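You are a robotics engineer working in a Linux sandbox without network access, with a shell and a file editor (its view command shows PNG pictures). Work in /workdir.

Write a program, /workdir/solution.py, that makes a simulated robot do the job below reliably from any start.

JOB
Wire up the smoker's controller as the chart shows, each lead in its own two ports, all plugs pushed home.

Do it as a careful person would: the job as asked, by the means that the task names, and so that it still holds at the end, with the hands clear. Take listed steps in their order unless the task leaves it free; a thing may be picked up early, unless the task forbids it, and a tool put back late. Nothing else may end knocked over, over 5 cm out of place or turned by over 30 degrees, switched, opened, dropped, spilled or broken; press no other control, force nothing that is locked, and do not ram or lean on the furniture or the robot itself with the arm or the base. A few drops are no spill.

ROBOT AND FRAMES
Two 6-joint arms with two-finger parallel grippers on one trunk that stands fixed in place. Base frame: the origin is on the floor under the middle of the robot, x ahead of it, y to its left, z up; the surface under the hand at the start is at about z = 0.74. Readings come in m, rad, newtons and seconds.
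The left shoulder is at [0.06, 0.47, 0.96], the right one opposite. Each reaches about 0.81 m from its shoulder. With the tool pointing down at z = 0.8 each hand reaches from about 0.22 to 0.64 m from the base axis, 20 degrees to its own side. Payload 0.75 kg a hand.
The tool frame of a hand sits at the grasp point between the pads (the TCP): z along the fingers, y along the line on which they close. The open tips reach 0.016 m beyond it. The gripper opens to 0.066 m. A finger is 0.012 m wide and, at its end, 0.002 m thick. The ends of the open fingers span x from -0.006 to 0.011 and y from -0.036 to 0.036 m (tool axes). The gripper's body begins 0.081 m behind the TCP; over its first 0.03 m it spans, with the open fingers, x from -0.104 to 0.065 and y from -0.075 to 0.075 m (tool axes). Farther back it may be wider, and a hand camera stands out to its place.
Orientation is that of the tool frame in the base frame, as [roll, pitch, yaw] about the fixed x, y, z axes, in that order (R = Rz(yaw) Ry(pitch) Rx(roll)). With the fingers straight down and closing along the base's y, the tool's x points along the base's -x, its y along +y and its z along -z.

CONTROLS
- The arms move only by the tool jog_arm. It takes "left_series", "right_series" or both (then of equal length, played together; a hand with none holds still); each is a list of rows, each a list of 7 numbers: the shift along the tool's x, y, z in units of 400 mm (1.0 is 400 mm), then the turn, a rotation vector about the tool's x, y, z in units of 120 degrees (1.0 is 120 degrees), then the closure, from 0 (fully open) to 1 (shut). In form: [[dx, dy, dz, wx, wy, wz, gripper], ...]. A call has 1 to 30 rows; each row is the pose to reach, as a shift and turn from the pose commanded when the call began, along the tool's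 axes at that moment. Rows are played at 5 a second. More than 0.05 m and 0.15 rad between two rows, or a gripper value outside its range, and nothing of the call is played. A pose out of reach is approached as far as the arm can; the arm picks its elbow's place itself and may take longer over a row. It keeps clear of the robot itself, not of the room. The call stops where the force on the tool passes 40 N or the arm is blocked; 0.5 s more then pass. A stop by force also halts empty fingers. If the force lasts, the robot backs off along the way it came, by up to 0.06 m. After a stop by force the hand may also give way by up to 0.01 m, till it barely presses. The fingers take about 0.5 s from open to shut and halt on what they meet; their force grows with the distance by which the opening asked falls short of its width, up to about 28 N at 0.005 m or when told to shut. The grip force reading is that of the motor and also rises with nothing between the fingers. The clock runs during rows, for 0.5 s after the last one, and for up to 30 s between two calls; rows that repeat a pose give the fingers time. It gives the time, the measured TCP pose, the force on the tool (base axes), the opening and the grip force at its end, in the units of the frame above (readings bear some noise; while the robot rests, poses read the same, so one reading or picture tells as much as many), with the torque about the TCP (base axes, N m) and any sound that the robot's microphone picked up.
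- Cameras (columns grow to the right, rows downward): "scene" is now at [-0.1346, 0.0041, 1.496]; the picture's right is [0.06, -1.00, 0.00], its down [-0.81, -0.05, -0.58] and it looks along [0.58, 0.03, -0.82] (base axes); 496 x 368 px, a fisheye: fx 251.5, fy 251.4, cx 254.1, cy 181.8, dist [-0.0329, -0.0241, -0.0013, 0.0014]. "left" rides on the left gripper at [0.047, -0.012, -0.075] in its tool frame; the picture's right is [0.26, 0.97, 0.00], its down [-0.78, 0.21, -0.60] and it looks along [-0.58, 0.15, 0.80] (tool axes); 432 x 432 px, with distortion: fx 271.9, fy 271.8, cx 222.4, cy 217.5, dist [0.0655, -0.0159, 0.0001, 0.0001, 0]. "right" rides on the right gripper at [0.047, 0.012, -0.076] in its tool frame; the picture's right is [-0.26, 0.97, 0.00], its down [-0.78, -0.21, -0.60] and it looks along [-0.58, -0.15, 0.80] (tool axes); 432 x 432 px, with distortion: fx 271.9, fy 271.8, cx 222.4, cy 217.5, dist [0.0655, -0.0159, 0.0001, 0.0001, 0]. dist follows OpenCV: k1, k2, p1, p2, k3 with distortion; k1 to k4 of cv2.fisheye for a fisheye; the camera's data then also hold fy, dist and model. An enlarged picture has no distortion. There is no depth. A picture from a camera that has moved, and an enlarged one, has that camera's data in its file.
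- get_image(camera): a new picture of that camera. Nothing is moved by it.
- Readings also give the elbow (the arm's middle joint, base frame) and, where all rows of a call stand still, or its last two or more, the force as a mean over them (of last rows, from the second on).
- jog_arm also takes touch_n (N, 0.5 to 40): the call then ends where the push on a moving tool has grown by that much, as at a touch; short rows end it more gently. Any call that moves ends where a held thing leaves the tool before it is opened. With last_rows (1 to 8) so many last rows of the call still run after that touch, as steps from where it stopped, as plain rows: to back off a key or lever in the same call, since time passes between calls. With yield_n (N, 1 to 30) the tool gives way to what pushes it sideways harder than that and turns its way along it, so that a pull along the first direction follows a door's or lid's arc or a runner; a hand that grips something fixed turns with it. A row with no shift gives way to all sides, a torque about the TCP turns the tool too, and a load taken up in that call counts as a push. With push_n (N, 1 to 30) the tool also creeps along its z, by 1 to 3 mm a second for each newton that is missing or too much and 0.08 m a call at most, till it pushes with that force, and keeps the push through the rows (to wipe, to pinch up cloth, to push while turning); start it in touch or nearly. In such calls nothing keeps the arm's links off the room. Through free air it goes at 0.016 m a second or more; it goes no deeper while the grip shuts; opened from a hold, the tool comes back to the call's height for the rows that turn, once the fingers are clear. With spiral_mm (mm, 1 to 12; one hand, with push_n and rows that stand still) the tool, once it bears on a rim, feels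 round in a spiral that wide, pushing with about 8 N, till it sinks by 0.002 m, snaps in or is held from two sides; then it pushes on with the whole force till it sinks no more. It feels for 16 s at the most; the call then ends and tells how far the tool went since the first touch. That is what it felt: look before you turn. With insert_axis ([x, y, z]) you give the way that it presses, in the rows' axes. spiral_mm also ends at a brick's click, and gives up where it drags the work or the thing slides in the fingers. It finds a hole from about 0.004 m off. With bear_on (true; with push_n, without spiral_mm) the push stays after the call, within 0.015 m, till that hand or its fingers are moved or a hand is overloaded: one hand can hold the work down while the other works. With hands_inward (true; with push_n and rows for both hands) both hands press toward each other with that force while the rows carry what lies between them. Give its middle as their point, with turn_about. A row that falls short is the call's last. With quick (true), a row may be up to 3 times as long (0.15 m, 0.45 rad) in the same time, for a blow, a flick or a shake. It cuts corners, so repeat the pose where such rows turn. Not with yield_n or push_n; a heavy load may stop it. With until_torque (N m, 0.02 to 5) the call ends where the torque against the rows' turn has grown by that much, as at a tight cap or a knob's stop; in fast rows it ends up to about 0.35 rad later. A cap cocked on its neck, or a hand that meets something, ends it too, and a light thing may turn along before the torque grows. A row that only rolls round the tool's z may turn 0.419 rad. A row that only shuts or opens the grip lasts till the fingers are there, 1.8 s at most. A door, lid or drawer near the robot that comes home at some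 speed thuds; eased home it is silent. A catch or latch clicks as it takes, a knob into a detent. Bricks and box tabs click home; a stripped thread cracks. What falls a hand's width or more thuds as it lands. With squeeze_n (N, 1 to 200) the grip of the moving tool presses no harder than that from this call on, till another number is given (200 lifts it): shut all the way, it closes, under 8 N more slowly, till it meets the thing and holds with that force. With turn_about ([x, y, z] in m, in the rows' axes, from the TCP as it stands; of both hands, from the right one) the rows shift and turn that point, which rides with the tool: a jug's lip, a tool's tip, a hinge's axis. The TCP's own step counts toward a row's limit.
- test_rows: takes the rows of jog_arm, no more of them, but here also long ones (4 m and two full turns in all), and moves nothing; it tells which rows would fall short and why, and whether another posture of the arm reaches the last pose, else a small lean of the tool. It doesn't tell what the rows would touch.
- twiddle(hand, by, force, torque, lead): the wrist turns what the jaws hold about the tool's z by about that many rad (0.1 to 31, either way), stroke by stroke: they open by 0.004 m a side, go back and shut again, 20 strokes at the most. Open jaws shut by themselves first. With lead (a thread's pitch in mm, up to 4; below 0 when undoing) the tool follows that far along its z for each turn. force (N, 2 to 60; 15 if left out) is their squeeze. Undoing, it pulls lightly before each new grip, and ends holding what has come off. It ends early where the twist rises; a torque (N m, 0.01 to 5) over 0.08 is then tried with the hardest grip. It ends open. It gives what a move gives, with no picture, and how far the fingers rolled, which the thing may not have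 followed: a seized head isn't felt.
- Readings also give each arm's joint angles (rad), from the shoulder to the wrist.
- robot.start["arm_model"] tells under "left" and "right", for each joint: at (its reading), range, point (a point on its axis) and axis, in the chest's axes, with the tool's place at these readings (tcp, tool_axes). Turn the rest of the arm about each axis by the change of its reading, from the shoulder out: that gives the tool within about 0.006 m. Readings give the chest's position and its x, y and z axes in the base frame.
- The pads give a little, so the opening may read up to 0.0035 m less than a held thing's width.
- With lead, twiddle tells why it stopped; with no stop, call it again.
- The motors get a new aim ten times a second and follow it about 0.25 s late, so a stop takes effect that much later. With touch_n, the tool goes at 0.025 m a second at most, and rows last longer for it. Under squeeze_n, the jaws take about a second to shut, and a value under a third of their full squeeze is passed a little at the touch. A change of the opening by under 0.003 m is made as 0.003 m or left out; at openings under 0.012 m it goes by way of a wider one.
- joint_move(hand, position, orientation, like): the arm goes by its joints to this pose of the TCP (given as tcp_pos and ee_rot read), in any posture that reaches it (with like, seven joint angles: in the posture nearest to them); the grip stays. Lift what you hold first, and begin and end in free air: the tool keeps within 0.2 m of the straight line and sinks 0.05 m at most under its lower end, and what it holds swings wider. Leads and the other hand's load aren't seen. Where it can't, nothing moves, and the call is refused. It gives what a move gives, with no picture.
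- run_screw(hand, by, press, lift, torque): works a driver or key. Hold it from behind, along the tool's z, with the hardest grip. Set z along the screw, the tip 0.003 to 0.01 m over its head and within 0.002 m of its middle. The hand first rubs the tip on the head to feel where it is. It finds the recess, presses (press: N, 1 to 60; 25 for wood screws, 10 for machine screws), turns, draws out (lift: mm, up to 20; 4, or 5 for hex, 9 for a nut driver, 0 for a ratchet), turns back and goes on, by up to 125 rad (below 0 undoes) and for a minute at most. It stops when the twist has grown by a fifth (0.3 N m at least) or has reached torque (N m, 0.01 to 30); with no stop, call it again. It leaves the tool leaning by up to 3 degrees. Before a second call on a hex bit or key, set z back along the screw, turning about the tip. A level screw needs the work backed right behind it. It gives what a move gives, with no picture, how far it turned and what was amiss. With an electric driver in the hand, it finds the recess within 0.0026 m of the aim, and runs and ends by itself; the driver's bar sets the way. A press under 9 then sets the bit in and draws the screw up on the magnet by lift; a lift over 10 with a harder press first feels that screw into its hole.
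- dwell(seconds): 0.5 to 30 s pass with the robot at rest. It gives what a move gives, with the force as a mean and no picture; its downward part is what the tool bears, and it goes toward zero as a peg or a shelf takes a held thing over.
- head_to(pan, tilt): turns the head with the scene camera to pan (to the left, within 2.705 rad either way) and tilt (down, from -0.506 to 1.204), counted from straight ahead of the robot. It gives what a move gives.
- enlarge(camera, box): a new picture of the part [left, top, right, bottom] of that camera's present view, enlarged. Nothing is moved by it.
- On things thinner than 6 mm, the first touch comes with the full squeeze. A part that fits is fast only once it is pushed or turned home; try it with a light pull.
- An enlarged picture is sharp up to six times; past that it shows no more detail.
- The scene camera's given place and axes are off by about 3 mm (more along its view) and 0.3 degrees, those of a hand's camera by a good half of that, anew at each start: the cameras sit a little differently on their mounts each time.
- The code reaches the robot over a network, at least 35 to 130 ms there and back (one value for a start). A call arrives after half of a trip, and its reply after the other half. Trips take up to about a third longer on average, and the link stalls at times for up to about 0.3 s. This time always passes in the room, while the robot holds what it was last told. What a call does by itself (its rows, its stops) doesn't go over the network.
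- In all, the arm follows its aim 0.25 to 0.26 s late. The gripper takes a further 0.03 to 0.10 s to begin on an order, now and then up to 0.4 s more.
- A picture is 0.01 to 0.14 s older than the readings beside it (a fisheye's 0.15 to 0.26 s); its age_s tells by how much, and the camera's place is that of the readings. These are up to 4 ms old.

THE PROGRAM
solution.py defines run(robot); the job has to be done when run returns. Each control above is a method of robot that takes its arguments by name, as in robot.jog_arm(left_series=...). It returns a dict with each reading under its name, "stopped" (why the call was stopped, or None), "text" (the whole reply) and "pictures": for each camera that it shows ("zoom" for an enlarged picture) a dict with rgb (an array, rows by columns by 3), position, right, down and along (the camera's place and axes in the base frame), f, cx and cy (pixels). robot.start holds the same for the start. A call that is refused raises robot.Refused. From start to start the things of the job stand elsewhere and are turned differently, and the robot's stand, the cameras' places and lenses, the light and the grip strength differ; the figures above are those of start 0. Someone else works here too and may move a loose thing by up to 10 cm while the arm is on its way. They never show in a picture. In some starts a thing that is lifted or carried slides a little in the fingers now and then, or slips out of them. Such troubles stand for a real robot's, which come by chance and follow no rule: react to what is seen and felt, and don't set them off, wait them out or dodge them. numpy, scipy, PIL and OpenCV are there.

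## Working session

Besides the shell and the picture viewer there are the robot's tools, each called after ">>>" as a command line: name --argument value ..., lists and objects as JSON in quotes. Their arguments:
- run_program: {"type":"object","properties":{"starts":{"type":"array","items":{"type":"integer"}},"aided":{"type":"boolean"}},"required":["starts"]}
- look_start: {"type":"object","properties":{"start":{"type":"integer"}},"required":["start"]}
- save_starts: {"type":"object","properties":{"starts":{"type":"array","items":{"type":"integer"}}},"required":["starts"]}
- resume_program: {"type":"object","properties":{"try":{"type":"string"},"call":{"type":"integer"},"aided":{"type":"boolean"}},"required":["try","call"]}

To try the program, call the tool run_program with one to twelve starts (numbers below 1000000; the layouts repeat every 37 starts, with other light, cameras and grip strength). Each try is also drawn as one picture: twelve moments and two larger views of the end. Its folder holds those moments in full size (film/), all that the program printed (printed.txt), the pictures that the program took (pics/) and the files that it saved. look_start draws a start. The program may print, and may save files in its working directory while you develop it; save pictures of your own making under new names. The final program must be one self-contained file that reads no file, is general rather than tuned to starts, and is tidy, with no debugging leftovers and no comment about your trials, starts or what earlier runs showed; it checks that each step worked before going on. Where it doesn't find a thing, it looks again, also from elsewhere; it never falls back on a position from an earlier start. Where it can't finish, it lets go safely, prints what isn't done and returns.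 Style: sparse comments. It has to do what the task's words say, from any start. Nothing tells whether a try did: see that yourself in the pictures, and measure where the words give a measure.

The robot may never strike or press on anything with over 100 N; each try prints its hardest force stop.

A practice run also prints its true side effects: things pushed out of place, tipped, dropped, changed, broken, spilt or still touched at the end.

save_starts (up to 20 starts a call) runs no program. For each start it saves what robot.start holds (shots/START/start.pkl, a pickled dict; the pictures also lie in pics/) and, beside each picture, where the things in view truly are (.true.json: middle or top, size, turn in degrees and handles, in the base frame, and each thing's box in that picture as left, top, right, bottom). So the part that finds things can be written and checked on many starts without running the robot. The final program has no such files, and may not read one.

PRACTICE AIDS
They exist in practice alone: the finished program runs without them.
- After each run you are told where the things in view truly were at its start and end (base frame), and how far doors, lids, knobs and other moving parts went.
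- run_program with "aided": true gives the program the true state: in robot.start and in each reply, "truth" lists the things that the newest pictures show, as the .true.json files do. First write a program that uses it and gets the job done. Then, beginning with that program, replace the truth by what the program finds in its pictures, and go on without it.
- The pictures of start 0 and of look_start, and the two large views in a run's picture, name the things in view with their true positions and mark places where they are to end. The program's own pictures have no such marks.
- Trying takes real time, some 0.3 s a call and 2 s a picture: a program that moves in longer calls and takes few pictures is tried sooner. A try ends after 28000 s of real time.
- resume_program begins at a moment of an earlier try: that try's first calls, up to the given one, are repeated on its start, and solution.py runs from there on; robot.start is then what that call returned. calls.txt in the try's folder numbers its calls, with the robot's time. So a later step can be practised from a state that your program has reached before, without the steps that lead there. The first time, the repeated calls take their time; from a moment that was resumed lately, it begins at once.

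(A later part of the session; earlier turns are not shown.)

```bash
cd /workdir; ls; ls dev src runs; wc -l src/*.py dev/*.py
```

```text
__pycache__
dev
pics
runs
shots
solution.py
src
start0
dev:
arm.py
ba.py
base.py
build.sh
cal5.pkl
cal5b.pkl
e1.py
e2.py
e3.py
e4.py
e5.py
e6.py
kin.py
layouts.pkl
load.py
main.py
mock.py
mont.py
plot.py
rec.py
show.py
su.py
t.py
t2.py
tl.py
virt.py
vis.py
x1.py
x2.py
x3.py
x4.py

runs:
002_start1
003_start0
004_start0
005_start0
006_start0
006_start1
007_start0
008_start0
009_start0
010_start0
010_start1
010_start10
010_start11
010_start2
010_start3
010_start4
010_start5
010_start6
010_start7
010_start8
010_start9
011_start0
011_start1
011_start10
011_start11
011_start2
011_start3
011_start4
011_start5
011_start6
011_start7
011_start8
011_start9
012_start0
012_start11
012_start7
013_start0
014_start0
015_start0
016_start0
017_start0
018_start0

src:
01_geom.py
02_view.py
03_board.py
04_locate.py
05_plugs.py
06_chart.py
07_arm.py
08_plan.py
09_job.py
   152 src/01_geom.py
    89 src/02_view.py
    84 src/03_board.py
    92 src/04_locate.py
   163 src/05_plugs.py
    62 src/06_chart.py
   173 src/07_arm.py
   251 src/08_plan.py
   450 src/09_job.py
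   121 dev/arm.py
    59 dev/ba.py
   121 dev/base.py
    25 dev/e1.py
    43 dev/e2.py
    28 dev/e3.py
    57 dev/e4.py
    17 dev/e5.py
    11 dev/e6.py
   102 dev/kin.py
    25 dev/load.py
    18 dev/main.py
    53 dev/mock.py
    22 dev/mont.py
    12 dev/plot.py
    45 dev/rec.py
    13 dev/show.py
    27 dev/su.py
    20 dev/t.py
    12 dev/t2.py
     6 dev/tl.py
    39 dev/virt.py
   106 dev/vis.py
    26 dev/x1.py
    72 dev/x2.py
    99 dev/x3.py
    39 dev/x4.py
  2734 total
```

```bash
cd /workdir; cat src/01_geom.py src/02_view.py src/03_board.py
```

```text
"""Wire the smoker's controller as its chart shows."""
from collections import namedtuple

import cv2
import numpy as np
from scipy import ndimage
from scipy.optimize import least_squares, linear_sum_assignment
from scipy.spatial.transform import Rotation

SIDE = {'left': 1.0, 'right': -1.0}
OTHER = {'left': 'right', 'right': 'left'}
UP = np.array([0.0, 0.0, 1.0])
rad = np.radians
norm = np.linalg.norm


class Trouble(Exception):
    pass


# Geometry

def unit(v):
    return np.asarray(v, float) / (norm(v) + 1e-12)


def rx(a):
    c, s = np.cos(a), np.sin(a)
    return np.array([[1, 0, 0], [0, c, -s], [0, s, c]])


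def ry(a):
    c, s = np.cos(a), np.sin(a)
    return np.array([[c, 0, s], [0, 1, 0], [-s, 0, c]])


def rz(a):
    c, s = np.cos(a), np.sin(a)
    return np.array([[c, -s, 0], [s, c, 0], [0, 0, 1]])


def rotm(v):
    return cv2.Rodrigues(np.array(v, float))[0]


def rotv(R):
    return Rotation.from_matrix(R).as_rotvec()


def pose(R, p):
    T = np.eye(4)
    T[:3, :3], T[:3, 3] = R, p
    return T


def nudge(x):
    return pose(rotm(x[3:]), x[:3])


def inv(T):
    return pose(T[:3, :3].T, -T[:3, :3].T @ T[:3, 3])


def apply(T, pts):
    return np.asarray(pts, float) @ T[:3, :3].T + T[:3, 3]


def shifted(T, d):
    return pose(T[:3, :3], T[:3, 3] + d)


def twist(A, B):
    return np.r_[B[:3, 3] - A[:3, 3], rotv(B[:3, :3] @ A[:3, :3].T)]


def heading(a):
    return np.array([np.cos(a), np.sin(a), 0.0])


def bearing(v):
    return np.arctan2(v[1], v[0])


def wrap(a):
    return (a + np.pi) % (2 * np.pi) - np.pi


def across(axis):
    u = unit(np.cross(axis, np.eye(3)[np.argmin(np.abs(axis))]))
    return u, np.cross(axis, u)


def frame(z, x, p):
    z = unit(z)
    x = unit(x - z * np.dot(x, z))
    return pose(np.array([x, np.cross(z, x), z]).T, p)


def grid(x0, x1, y0, y1, step, z):
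    """Points of a level plane laid out like a picture taken from above by the robot."""
    X, Y = np.meshgrid(np.arange(x1, x0 - step / 2, -step), np.arange(y1, y0 - step / 2, -step), indexing='ij')
    return np.dstack([X, Y, np.full_like(X, z)])


# Arm kinematics

Q_LOW = np.array([-3.054, -1.815, 0.035, -3.054, -1.832, -3.054])
Q_HIGH = np.array([3.054, 1.221, 3.106, 3.054, 2.199, 3.054])
UPPER, FORE, HAND, CRANK = np.hypot(0.05955, 0.3), 0.3, 0.1998, np.arctan2(0.05955, 0.3)
FLANGE = np.array([[0.0, 0, 1], [0, 1, 0], [-1, 0, 0]])


def shoulder(hand):
    return np.array([0.06, 0.47 * SIDE[hand], 0.96])


def links(hand, q):
    s = -SIDE[hand]
    R = rz(s * q[0]) @ ry(q[1])
    elbow = shoulder(hand) + R @ [0.05955, 0, 0.3]
    R = R @ ry(q[2] - np.pi / 2)
    wrist = elbow + R[:, 0] * FORE
    R = R @ rx(s * q[3]) @ ry(q[4]) @ rx(s * q[5])
    return elbow, wrist, pose(R @ FLANGE, wrist + R[:, 0] * HAND)


def fk(hand, q):
    return links(hand, q)[2]


def ik(hand, T):
    s = -SIDE[hand]
    w = T[:3, 3] - HAND * T[:3, 2] - shoulder(hand)
    d = norm(w)
    if not 0.14 < d < UPPER + FORE - 1e-4:
        return []
    lean = np.arctan2(np.hypot(w[0], w[1]), w[2]) - np.arccos((d * d + UPPER ** 2 - FORE ** 2) / (2 * d * UPPER))
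    bend = np.pi - np.arccos((UPPER ** 2 + FORE ** 2 - d * d) / (2 * UPPER * FORE))
    M = (rz(bearing(w)) @ ry(lean + bend - np.pi / 2)).T @ T[:3, :3] @ FLANGE.T
    return [np.array([s * bearing(w), lean - CRANK, bend + CRANK, s * np.arctan2(k * M[1, 0], -k * M[2, 0]),
                      k * np.arccos(np.clip(M[0, 0], -1, 1)), s * np.arctan2(k * M[0, 1], k * M[0, 2])]) for k in (1, -1)]


def jacobian(hand, q):
    T = fk(hand, q)
    J = np.zeros((6, 6))
    for i in range(6):
        D = fk(hand, q + 1e-5 * np.eye(6)[i])
        W = D[:3, :3] @ T[:3, :3].T
        J[:, i] = np.r_[D[:3, 3] - T[:3, 3], W[2, 1], W[0, 2], W[1, 0]] / 1e-5
    return J


# Pictures

def gray(rgb):
    return rgb.astype(np.float32) @ np.float32([0.3, 0.5, 0.2])


def blur(img, sigma):
    return cv2.GaussianBlur(np.float32(img), (0, 0), sigma)


def summit(score):
    """The highest value of a map, with its column and row to a fraction of a cell."""
    r, c = np.unravel_index(np.argmax(score), score.shape)
    if not (0 < r < score.shape[0] - 1 and 0 < c < score.shape[1] - 1):
        return 0.0, np.array([c, r], float)
    s = score[r - 1:r + 2, c - 1:c + 2].astype(float)
    mixed = (s[2, 2] + s[0, 0] - s[0, 2] - s[2, 0]) / 4
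    H = np.array([[s[1, 0] + s[1, 2] - 2 * s[1, 1] - 1e-9, mixed], [mixed, s[0, 1] + s[2, 1] - 2 * s[1, 1] - 1e-9]])
    step = np.linalg.lstsq(H, [(s[1, 0] - s[1, 2]) / 2, (s[0, 1] - s[2, 1]) / 2], rcond=None)[0]
    return s[1, 1], np.array([c, r]) + np.clip(step, -1, 1)


class View:
    def __init__(self, pic):
        self.rgb = np.ascontiguousarray(pic['rgb'])
        self.size = np.array(self.rgb.shape[1::-1])
        self.given = frame(pic['along'], np.array(pic['right'], float), pic['position'])
        self.T = self.given
        self.K = np.array([[pic['f'], 0, pic['cx']], [0, pic.get('fy', pic['f']), pic['cy']], [0, 0, 1.0]])
        self.f = self.K[0, 0]
        self.dist = np.zeros(5) if pic.get('dist') is None else np.array(pic['dist'], float)
        self.fish = pic.get('model') == 'fisheye'

    @property
    def eye(self):
        return self.T[:3, 3]

    def project(self, pts, T=None):
        p = apply(inv(self.T if T is None else T), pts)
        xy = p[..., :2] / np.maximum(p[..., 2:], 1e-4)
        r2 = (xy ** 2).sum(-1, keepdims=True)
        if self.fish:
            r = np.sqrt(r2) + 1e-12
            t = np.arctan(r)
            xy = xy * t * (1 + sum(k * t ** (2 * i + 2) for i, k in enumerate(self.dist))) / r
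        else:
            r2 = np.minimum(r2, 2.0)
            xy = xy * (1 + self.dist[0] * r2 + self.dist[1] * r2 ** 2)
        return xy * self.K.diagonal()[:2] + self.K[:2, 2]

    def sights(self, uv):
        undo = cv2.fisheye.undistortPoints if self.fish else cv2.undistortPoints
        xy = undo(np.array(uv, float).reshape(-1, 1, 2), self.K, self.dist).reshape(np.shape(uv))
        return np.concatenate([xy, np.ones_like(xy[..., :1])], -1)

    def rays(self, uv):
        d = self.sights(uv) @ self.T[:3, :3].T
        return d / norm(d, axis=-1, keepdims=True)

    def on_plane(self, uv, z):
        d = self.rays(uv)
        return self.eye + d * (z - self.eye[2]) / np.minimum(d[..., 2:], -1e-3)

    def inside(self, uv, border=0):
        return ((uv >= border) & (uv <= self.size - 1 - border)).all(-1)

    def sample(self, pts, img=None):
        uv = np.clip(self.project(pts), -99, 9999).astype(np.float32)
        return cv2.remap(self.rgb if img is None else img, uv, None, cv2.INTER_LINEAR), self.inside(uv)

    def box(self, pts, pad=0):
        """The square part of the picture that holds these points."""
        uv = self.project(np.reshape(pts, (-1, 3)))
        half = min((uv.max(0) - uv.min(0)).max() / 2 + pad, self.size.min() / 2 - 1)
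        mid = np.clip((uv.max(0) + uv.min(0)) / 2, half, self.size - 1 - half)
        return [float(v) for v in np.r_[mid - half, mid + half]]


def mosaic(views, pts):
    out, best = np.zeros(pts.shape, np.float32), np.zeros(pts.shape[:2])
    for v in views:
        img, ok = v.sample(pts)
        uv = v.project(pts)
        weight = ok * v.f * (1 + np.minimum(uv, v.size - 1 - uv).min(-1) / 500)
        out[weight > best] = img[weight > best]
        best = np.maximum(best, weight)
    return out, best > 0


# The board, in its own frame: the origin lies under the middle of the row of box ports

TABLE, PLANK, BOX_TOP, UNIT_TOP = 0.74, 0.758, 0.784, 0.8007
BOX_Y = (0.31, 0.235, 0.16, -0.16, -0.235, -0.31)
PORTS = np.array([[0.0, y, BOX_TOP] for y in BOX_Y] + [[0.0132, 0.035 * (2.5 - i), UNIT_TOP] for i in range(6)])
BOXES = [(-0.02, 0.04, y - 0.03, y + 0.03, BOX_TOP) for y in BOX_Y]
UNIT = (-0.008, 0.101, -0.11, 0.11, UNIT_TOP)
SHEET = (-0.06, 0.13, -0.37, 0.37, 0.0005)


def within(p, block, pad=0.0):
    x0, x1, y0, y1 = block[:4]
    return (p[..., 0] > x0 - pad) & (p[..., 0] < x1 + pad) & (p[..., 1] > y0 - pad) & (p[..., 1] < y1 + pad)


def spot_board(view):
    """Match six light boxes beside a dark controller; gives the fit and the board's pose."""
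    step, best = 0.003, (0.0, None)
    cells = grid(-0.06, 0.066, -0.36, 0.36, step, BOX_TOP)
    light = sum(within(cells, (-0.044, 0.038, y - 0.03, y + 0.03)) for y in BOX_Y)
    pattern = blur(light - 0.6 * within(cells, (-0.032, 0.1, -0.11, 0.11)), 1)
    for yaw in rad(np.arange(-16, 17, 2)):
        field = grid(0.25, 0.85, -0.7, 0.7, step, BOX_TOP)
        img = view.sample(field @ rz(yaw).T)[0].min(2).astype(np.float32)
        fit, (c, r) = summit(cv2.matchTemplate(img, pattern, cv2.TM_CCOEFF_NORMED))
        if fit > best[0]:
            best = fit, pose(rz(yaw), rz(yaw) @ (field[0, 0] - cells[0, 0] - np.array([r, c, 0]) * step))
    return best


def spot_port(view, place, ringed, reach):
    """Find a port's mouth near its expected place; gives the fit, its pixel and its radius."""
    step = 0.0004
    half = 0.007 + reach
    cells = grid(-half, half, -half, half, step, 0) + place
    img, ok = view.sample(cells, gray(view.rgb))
    r = norm(grid(-0.0068, 0.0068, -0.0068, 0.0068, step, 0), axis=2)
    best = (0.0, None, 0.0)
    for radius in (0.0025, 0.0035) if ok.mean() > 0.8 else ():
        pattern = blur((r > radius) + 3.0 * ringed * (np.abs(r - radius - 0.0004) < 0.0004), 1.3)
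        fit, (col, row) = summit(cv2.matchTemplate(img, pattern, cv2.TM_CCOEFF_NORMED))
        if fit > best[0]:
            best = fit, view.project(cells[0, 0] - np.array([row, col, 0]) * step - [0.0068, 0.0068, 0]), radius
    return best


class Board:
    def __init__(self, T, views):
        """Settle the board's pose and the error of the scene camera on the ports seen in these views."""
        self.T, self.camera_error, self.pins = T, np.eye(4), np.full(len(PORTS), 0.01)
        for reach in (0.01, 0.002):
            seen = []
            for v in views:
                for i, p in enumerate(self.ports):
                    fit, uv, radius = spot_port(v, p, i >= 6, reach)
                    if fit > 0.6:
                        self.pins[i] = 0.014 if radius < 0.003 else 0.01  # narrow ports take the long pins
                        seen.append((v, i, uv))
            if len({i for _, i, _ in seen}) < 9:
                raise Trouble('the ports of the board are not in plain view')

            def misfit(x):
                B, E = T @ pose(rz(x[2]), [x[0], x[1], 0]), nudge(x[3:])
                return np.r_[np.ravel([v.project(apply(B, PORTS[i]), v.given @ E) - uv for v, i, uv in seen]) / 0.3,
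                             x[3:] / [0.003, 0.003, 0.005, 0.005, 0.005, 0.005]]

            x = least_squares(misfit, least_squares(misfit, np.zeros(9), x_scale=0.01).x, x_scale=0.01, loss='soft_l1').x
            self.T, self.camera_error = T @ pose(rz(x[2]), [x[0], x[1], 0]), nudge(x[3:])
            for v in views:
                v.T = v.given @ self.camera_error
        self.sheets = {z: mosaic(views, apply(self.T, grid(*SHEET, z)))[0] for z in (BOX_TOP, UNIT_TOP)}

    @property
    def ports(self):
        return apply(self.T, PORTS)

    def local(self, pts):
        return apply(inv(self.T), pts)

    def paint(self, pts, z):
        uv = (np.array([SHEET[3], SHEET[1]]) - pts[..., 1::-1]) / SHEET[4]
        return cv2.remap(self.sheets[z], np.clip(uv, -99, 9999).astype(np.float32), None, cv2.INTER_LINEAR)
```

```bash
cd /workdir; cat src/04_locate.py src/05_plugs.py src/06_chart.py
```

```text
# Where a hand's camera stands, told from the marks on the board

MARKS = ([(p, 0.007, 0.007) for p in PORTS]
         + [(p + [0.0265, side * 0.012, 0], 0.0115, 0.016) for p in PORTS[:6] for side in (-1, 1)]
         + [(p + [0.0265, 0, 0], 0.015, 0.011) for p in PORTS[6:]]
         + [(np.array([0.083, y, UNIT_TOP]), 0.011, 0.02) for y in (0.085, 0.052, -0.004)])


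def finger_corners(width):
    """Two fingers, each as a tip and a root of four corners, in tool axes."""
    ends = ((0.016, -0.003, 0.007, 0.003), (-0.057, -0.028, 0.028, 0.022))
    return np.array([[[x, side * (width / 2 + y), z] for z, x0, x1, thick in ends for x in (x0, x1) for y in (0, thick)]
                     for side in (1, -1)])


def detail(img):
    return blur(img, 0.8) - blur(img, 4)


def rough_place(view, board):
    """Slide, turn and raise the camera till the print on the board's top faces lines up."""
    step, pad, best = 0.002, 40, (0.0, view.T)
    start, mid = view.T, view.on_plane(view.size * [0.5, 0.35], BOX_TOP)
    grey, faces = blur(gray(view.rgb), 1.2), []
    for z, blocks in ((BOX_TOP, BOXES), (UNIT_TOP, [UNIT])):
        cells = grid(-0.02, 0.1, -0.34, 0.34, step, z)
        top = np.float32(sum(within(cells, b) for b in blocks))
        faces.append((apply(board.T, grid(-0.02 - pad * step, 0.1 + pad * step, -0.34 - pad * step, 0.34 + pad * step, step, z)),
                      top, top * detail(gray(board.paint(cells, z)))))
    for yaw in rad(np.arange(-12, 13, 3)):
        for rise in (-0.04, -0.02, 0, 0.02, 0.04):
            view.T = pose(rz(yaw), mid - rz(yaw) @ mid + UP * rise) @ start
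            agree, energy = 0, 1e4
            for field, top, pattern in faces:
                seen = cv2.erode(view.sample(field, view.free)[0], np.ones((5, 5), np.uint8))
                img = detail(view.sample(field, grey)[0]) * seen
                agree = agree + cv2.matchTemplate(img, pattern, cv2.TM_CCORR)
                energy = energy + cv2.matchTemplate(img * img, top, cv2.TM_CCORR)
            fit, (c, r) = summit(agree / np.sqrt(np.abs(energy)))
            if fit > best[0]:
                best = fit, shifted(view.T, board.T[:3, :3] @ [r - pad, c - pad, 0] * step)
    view.T = best[1]


def match_marks(view, board, reach):
    found, due, step, grey = [], 0, 0.0005 if reach < 0.005 else 0.001, gray(view.rgb)
    for centre, hx, hy in MARKS:
        cells = grid(-hx, hx, -hy, hy, step, 0) + centre
        corners = apply(board.T, cells[[0, 0, -1, -1], [0, -1, 0, -1]])
        away = apply(board.T, centre) - view.eye
        if not view.inside(view.project(corners), 2).all() or -unit(away)[2] < 0.2 or away @ view.T[:3, 2] < 0.02:
            continue
        if view.sample(apply(board.T, cells), view.free)[0].mean() < 0.9:
            continue
        due += 1
        field = grid(-hx - reach, hx + reach, -hy - reach, hy + reach, step, 0) + centre
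        soft = max(0.5 * step * view.f / norm(away), 0.4)
        img = blur(view.sample(apply(board.T, field), blur(grey, soft))[0], 0.7)
        pattern = blur(gray(board.paint(cells, centre[2])), 0.7)
        fit, (c, r) = summit(cv2.matchTemplate(img, pattern, cv2.TM_CCOEFF_NORMED))
        if fit > 0.7:
            seen = centre + np.array([reach - r * step, reach - c * step, 0])
            found.append((apply(board.T, centre), view.project(apply(board.T, seen)), 0.15 + 0.0001 * view.f / norm(away)))
    return found, due


def locate(view, board, doubt, reaches, share):
    """Correct the view's pose on the marks; gives the covariance of the result, or None."""
    start, x = view.T, np.zeros(6)
    doubt = np.repeat(doubt, 3)
    for reach in reaches:
        found, due = match_marks(view, board, reach)
        if len(found) < 3:
            view.T = start
            return None
        pts, uv, sigma = (np.array(a) for a in zip(*found))

        def misfit(x, slack):
            return np.r_[((view.project(pts, start @ nudge(x)) - uv) / (sigma[:, None] * slack)).ravel(), x / doubt]

        for slack in (10, 3, 1):
            sol = least_squares(misfit, x, x_scale=0.01, loss='cauchy', f_scale=2, args=(slack,))
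            x = sol.x
        view.T = start @ nudge(x)
    good = norm(sol.fun[:-6].reshape(-1, 2), axis=1) < 4
    view.dbg = pts, sol.fun[:-6].reshape(-1, 2) * sigma[:, None], uv, good, due
    if good.sum() < max(3, share * due):
        view.T = start
        return None
    return np.linalg.inv(sol.jac.T @ sol.jac + np.diag(0.01 / doubt ** 2))


# Plugs

RADIUS, BODY, RELIEF = 0.0075, 0.028, 0.01
LYING = TABLE + RADIUS
COLOURS = {'red': (-1, 12, 0.35), 'orange': (22, 8, 0.5), 'yellow': (50, 9, 0.42),
           'green': (130, 35, 0.22), 'blue': (221, 16, 0.35), 'purple': (266, 24, 0.25)}


def white_point(rgb):
    px = rgb.reshape(-1, 3).astype(np.float32)
    px = px[(px.min(1) > 30) & (px.max(1) < 245)]
    return np.median(px / px.mean(1, keepdims=True), 0)


def colour_map(rgb, colour):
    hue, width, least = COLOURS[colour]
    h, s, v = cv2.split(cv2.cvtColor(blur(rgb, 0.7) / 255, cv2.COLOR_RGB2HSV))
    off = np.abs((h - hue + 180) % 360 - 180)
    return np.clip((width - off) / 3 + 0.5, 0, 1) * np.clip((s - least) / 0.12 + 0.5, 0, 1) * np.clip(s * v / 0.025 - 0.7, 0, 1)


class Plug:
    def __init__(self, colour, centre, axis, fit=0.0):
        self.colour, self.centre, self.axis, self.fit = colour, np.array(centre, float), unit(axis), fit

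    @property
    def face(self):
        return self.centre + self.axis * BODY / 2

    def moved(self, T):
        return Plug(self.colour, apply(T, self.centre), T[:3, :3] @ self.axis, self.fit)

    def rims(self):
        u, v = across(self.axis)
        a = np.linspace(0, 2 * np.pi, 36, endpoint=False)[:, None]
        ring = np.cos(a) * u + np.sin(a) * v
        return np.vstack([self.face - self.axis * s + ring * (0.99 * RADIUS - r)
                          for s, r in ((0, 0), (BODY - 0.001, 0), (BODY, 0.001))])


def plug_patterns():
    """What a lying plug looks like from above at 1 mm a cell, for every turn."""
    cells = grid(-0.03, 0.03, -0.03, 0.03, 0.001, 0)
    out = []
    for turn in rad(np.arange(0, 360, 6)):
        ahead, aside = np.moveaxis(cells @ rz(turn), 2, 0)[:2]
        s, t = np.abs(ahead), np.abs(aside)
        body = (s < 0.0135) & (t > 0.003) & (t < 0.007)
        tail = (ahead < -0.016) & (s < 0.027) & (t < 0.0025)
        flanks = (s < 0.0135) & (t > 0.0085) & (t < 0.0125)
        nose = (ahead > 0.016) & (s < 0.025) & (t < 0.006)
        shoulders = (ahead < -0.017) & (s < 0.027) & (t > 0.0055) & (t < 0.009)
        parts = ((body, 0.85), (tail, 0.15), (flanks, -0.5), (nose, -0.25), (shoulders, -0.1))
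        out.append((turn, np.float32(sum(w * m / m.sum() for m, w in parts))))
    return out


PATTERNS = plug_patterns()


def lead_mask(img, colour):
    mask = colour_map(img, colour)
    strength = blur(np.ptp(img, axis=2), 0.7) * (mask > 0.3)
    return mask * np.clip((strength / (ndimage.maximum_filter(strength, 9) + 1e-3) - 0.35) / 0.2, 0, 1)


def spot_plugs(mask, cells, colour):
    """Plugs in a colour mask of a level plane sampled at 1 mm, the clearest first."""
    mask = np.pad(blur(mask, 0.8), 38)
    thick, found = blur(mask, 4.5), []
    for r, c in np.argwhere((thick == ndimage.maximum_filter(thick, 9)) & (thick > 0.5)):
        crop = mask[max(r - 38, 0):r + 39, max(c - 38, 0):c + 39]
        if crop.shape != (77, 77):
            continue
        scores = [cv2.matchTemplate(crop, pattern, cv2.TM_CCORR) for _, pattern in PATTERNS]
        k = int(np.argmax([s.max() for s in scores]))
        dr, dc = np.unravel_index(scores[k].argmax(), scores[k].shape)
        centre = cells[0, 0] - np.array([r + dr - 46, c + dc - 46, 0]) * 0.001
        found.append(Plug(colour, centre, heading(PATTERNS[k][0]), scores[k].max()))
    kept = []
    for p in sorted(found, key=lambda p: -p.fit):
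        if p.fit > 0.56 and all(norm(p.centre - k.centre) > 0.015 for k in kept):
            kept.append(p)
    return kept


def crossings_under(masks, colour):
    """How many times other leads break this one's mask by lying over it."""
    others = ndimage.binary_dilation(np.max([m for c, m in masks.items() if c != colour], 0) > 0.4, iterations=3)
    labels, _ = ndimage.label(masks[colour] > 0.35, np.ones((3, 3)))
    parts = [k for k in np.unique(labels[others]) if k and np.sum(labels == k) > 30]
    return max(len(parts) - 1, 0)


def outline(uv):
    order = cv2.convexHull(np.float32(uv), returnPoints=False).ravel()
    edges = np.roll(uv[order], -1, 0) - uv[order]
    order, edges = order[norm(edges, axis=1) > 1e-3], edges[norm(edges, axis=1) > 1e-3]
    normals = edges[:, ::-1] * [1, -1] / norm(edges, axis=1, keepdims=True)
    return order, edges, normals * np.sign(np.sum(normals * (uv[order] - uv.mean(0))))


def beyond(uv, pts):
    """How far pixels lie outside the convex outline of others."""
    order, _, normals = outline(uv)
    return (pts @ normals.T - (normals * uv[order]).sum(1)).max(1)


def plug_edges(view, plug, mask, img, reach):
    rims = plug.rims()
    uv = view.project(rims)
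    order, edges, normals = outline(uv)
    run = np.r_[0, np.cumsum(norm(edges, axis=1))]
    at = np.linspace(0, run[-1], 160, endpoint=False)
    k = np.searchsorted(run, at, 'right') - 1
    t = ((at - run[k]) / (run[k + 1] - run[k]))[:, None]
    pts, normals = uv[order[k]] + edges[k] * t, normals[k]
    scale = view.f / norm(plug.centre - view.eye)
    stride = max(0.5, scale * 0.00005)
    steps = np.arange(-1, 1.001, 1 / (round(max(reach * scale, 2) / stride) + 5))
    steps = steps / (steps[1] - steps[0]) * stride
    lines = np.float32(pts[:, None] + normals[:, None] * steps[:, None])
    inner, colours = (cv2.remap(a, lines, None, cv2.INTER_LINEAR) for a in (mask, img))
    change = norm(colours[:, 7:-3] - colours[:, 3:-7], axis=2)
    score = np.sqrt(change) * np.clip(2 * (inner[:, :-10] - inner[:, 10:]), 0, 1)
    j = np.clip(score.argmax(1), 1, score.shape[1] - 2)
    a, b, c = (score[np.arange(len(j)), j + d] for d in (-1, 0, 1))
    offset = steps[5 + j] + stride * np.clip(0.5 * (a - c) / np.minimum(a - 2 * b + c, -1e-9), -1, 1)
    tail = plug.centre - plug.axis * BODY / 2
    u, v = across(plug.axis)
    neck = view.project(np.array([tail - plug.axis * s + 0.0048 * (np.cos(a) * u + np.sin(a) * v)
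                                  for s in (-0.002, RELIEF) for a in np.arange(0, 6.2, 0.52)]))
    ok = (b > 2.5) & view.inside(lines).all(1) & (beyond(neck, pts) > 0)
    return (pts + normals * offset[:, None])[ok]


def fit_plug(view, plug, prior, reaches=(0.004, 0.002, 0.0008, 0.0005)):
    """Lay the body's outline on the picture; the result's fit is the share of it that is seen."""
    mask, img = colour_map(view.rgb / view.white, plug.colour), blur(view.rgb, 0.7)
    u, v = across(plug.axis)
    scale = view.f / norm(plug.centre - view.eye)

    def placed(x):
        return Plug(plug.colour, plug.centre + x[:3], plug.axis + u * x[3] + v * x[4])

    x = np.zeros(5)
    for reach in reaches:
        edge = plug_edges(view, placed(x), mask, img, reach)
        if len(edge) < 30:
            return Plug(plug.colour, plug.centre, plug.axis, 0.0)
        sigma = 0.3 + scale * (0.0001 + 0.1 * reach)

        def misfit(x):
            off = beyond(view.project(placed(x).rims()), edge) / sigma
            return np.r_[np.sign(off) * np.sqrt(np.log1p(off ** 2)) * 0.5, prior(placed(x))]

        x = least_squares(misfit, x, x_scale=[0.001] * 3 + [0.03] * 2, max_nfev=15).x
    result = placed(x)
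    view.dbg = edge
    result.fit = np.sum(np.abs(beyond(view.project(result.rims()), edge)) < 0.6 + scale * 0.0003) / 160
    return result



# The chart

def stripes(view, board):
    """The two ends of each colour's stripe behind the board, in pixels, the top row first."""
    edge = view.project(apply(board.T, [[0.1, -0.3, PLANK], [0.1, 0.3, PLANK]]))[:, 1].max()
    found = []
    for colour in COLOURS:
        mask = colour_map(view.rgb / view.white, colour) > 0.5
        mask[int(np.clip(edge, 0, view.size[1])):] = False
        labels, count = ndimage.label(mask)
        lines = []
        for k in np.flatnonzero(np.bincount(labels.ravel())[1:] > 30) + 1:
            uv = np.argwhere(labels == k)[:, ::-1]
            _, spread, axes = np.linalg.svd(uv - uv.mean(0), full_matrices=False)
            way = axes[0] * np.sign(axes[0, 0])
            run = np.percentile((uv - uv.mean(0)) @ way, [1, 99])
            if spread[0] > 7 * spread[1] and way[0] > 0.8 and 0.06 < np.ptp(run) / view.f < 0.25:
                lines.append((colour, uv.mean(0) + run[:, None] * way))
        found += lines
    if not found:
        return []
    groups = [[b for b in found if (np.abs(b[1] - a[1]).mean(0) < np.array([0.03, 0.17]) * view.f).all()] for a in found]
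    return sorted(max(groups, key=len), key=lambda stripe: stripe[1][:, 1].mean())


def glyphs(patch, light):
    """The print in a patch, cut to its own bounds and brought to one size."""
    ink = (patch - np.median(patch)) * (1 if light else -1)
    rows, columns = np.nonzero(ink > 0.45 * np.percentile(ink, 99) + 1e-6)
    if len(rows) < 20:
        return np.zeros(24 * 64)
    ink = blur(cv2.resize(ink[rows.min():rows.max() + 1, columns.min():columns.max() + 1], (64, 24)), 1.2)
    return unit(ink.ravel() - ink.mean())


def read_chart(view, board):
    """Each colour's two ports, by likeness of the chart's print to the print beside the ports."""
    rows = stripes(view, board)
    colours = [colour for colour, _ in rows]
    if len(rows) < 5 or len(set(colours)) < len(rows):
        return None
    ends = np.float32([[u, 40 * k + 40] for k in range(len(rows)) for u in (50, 250)])
    H = cv2.findHomography(ends, np.float32([uv for _, uv in rows]).reshape(-1, 2), cv2.RANSAC, 3.0)[0]
    if H is None:
        return None
    flat = cv2.warpPerspective(gray(view.rgb), H, (420, 280), flags=cv2.INTER_LINEAR | cv2.WARP_INVERSE_MAP)
    colours += [colour for colour in COLOURS if colour not in colours]  # a hidden last row takes what is left
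    wiring = {colour: [] for colour in colours}
    for first, columns, half, light in ((0, slice(275, 375), 0.027, False), (6, slice(14, 42), 0.012, True)):
        printed = [glyphs(gray(board.paint(grid(0.015, 0.0375, -half, half, 0.0005, 0) + port, port[2])), light)
                   for port in PORTS[first:first + 6]]
        charted = [glyphs(flat[40 * k + 17:40 * k + 46, columns], light) for k in range(6)]
        likeness = np.array(charted) @ np.array(printed).T
        view.dbg = getattr(view, 'dbg', []) + [likeness]
        match = linear_sum_assignment(-likeness)[1]
        if np.sum((likeness.argmax(1) == match) & (likeness.max(1) > 0.55)) < 5:
            return None
        for colour, k in zip(colours, match):
            wiring[colour].append(first + int(k))
    return wiring
```

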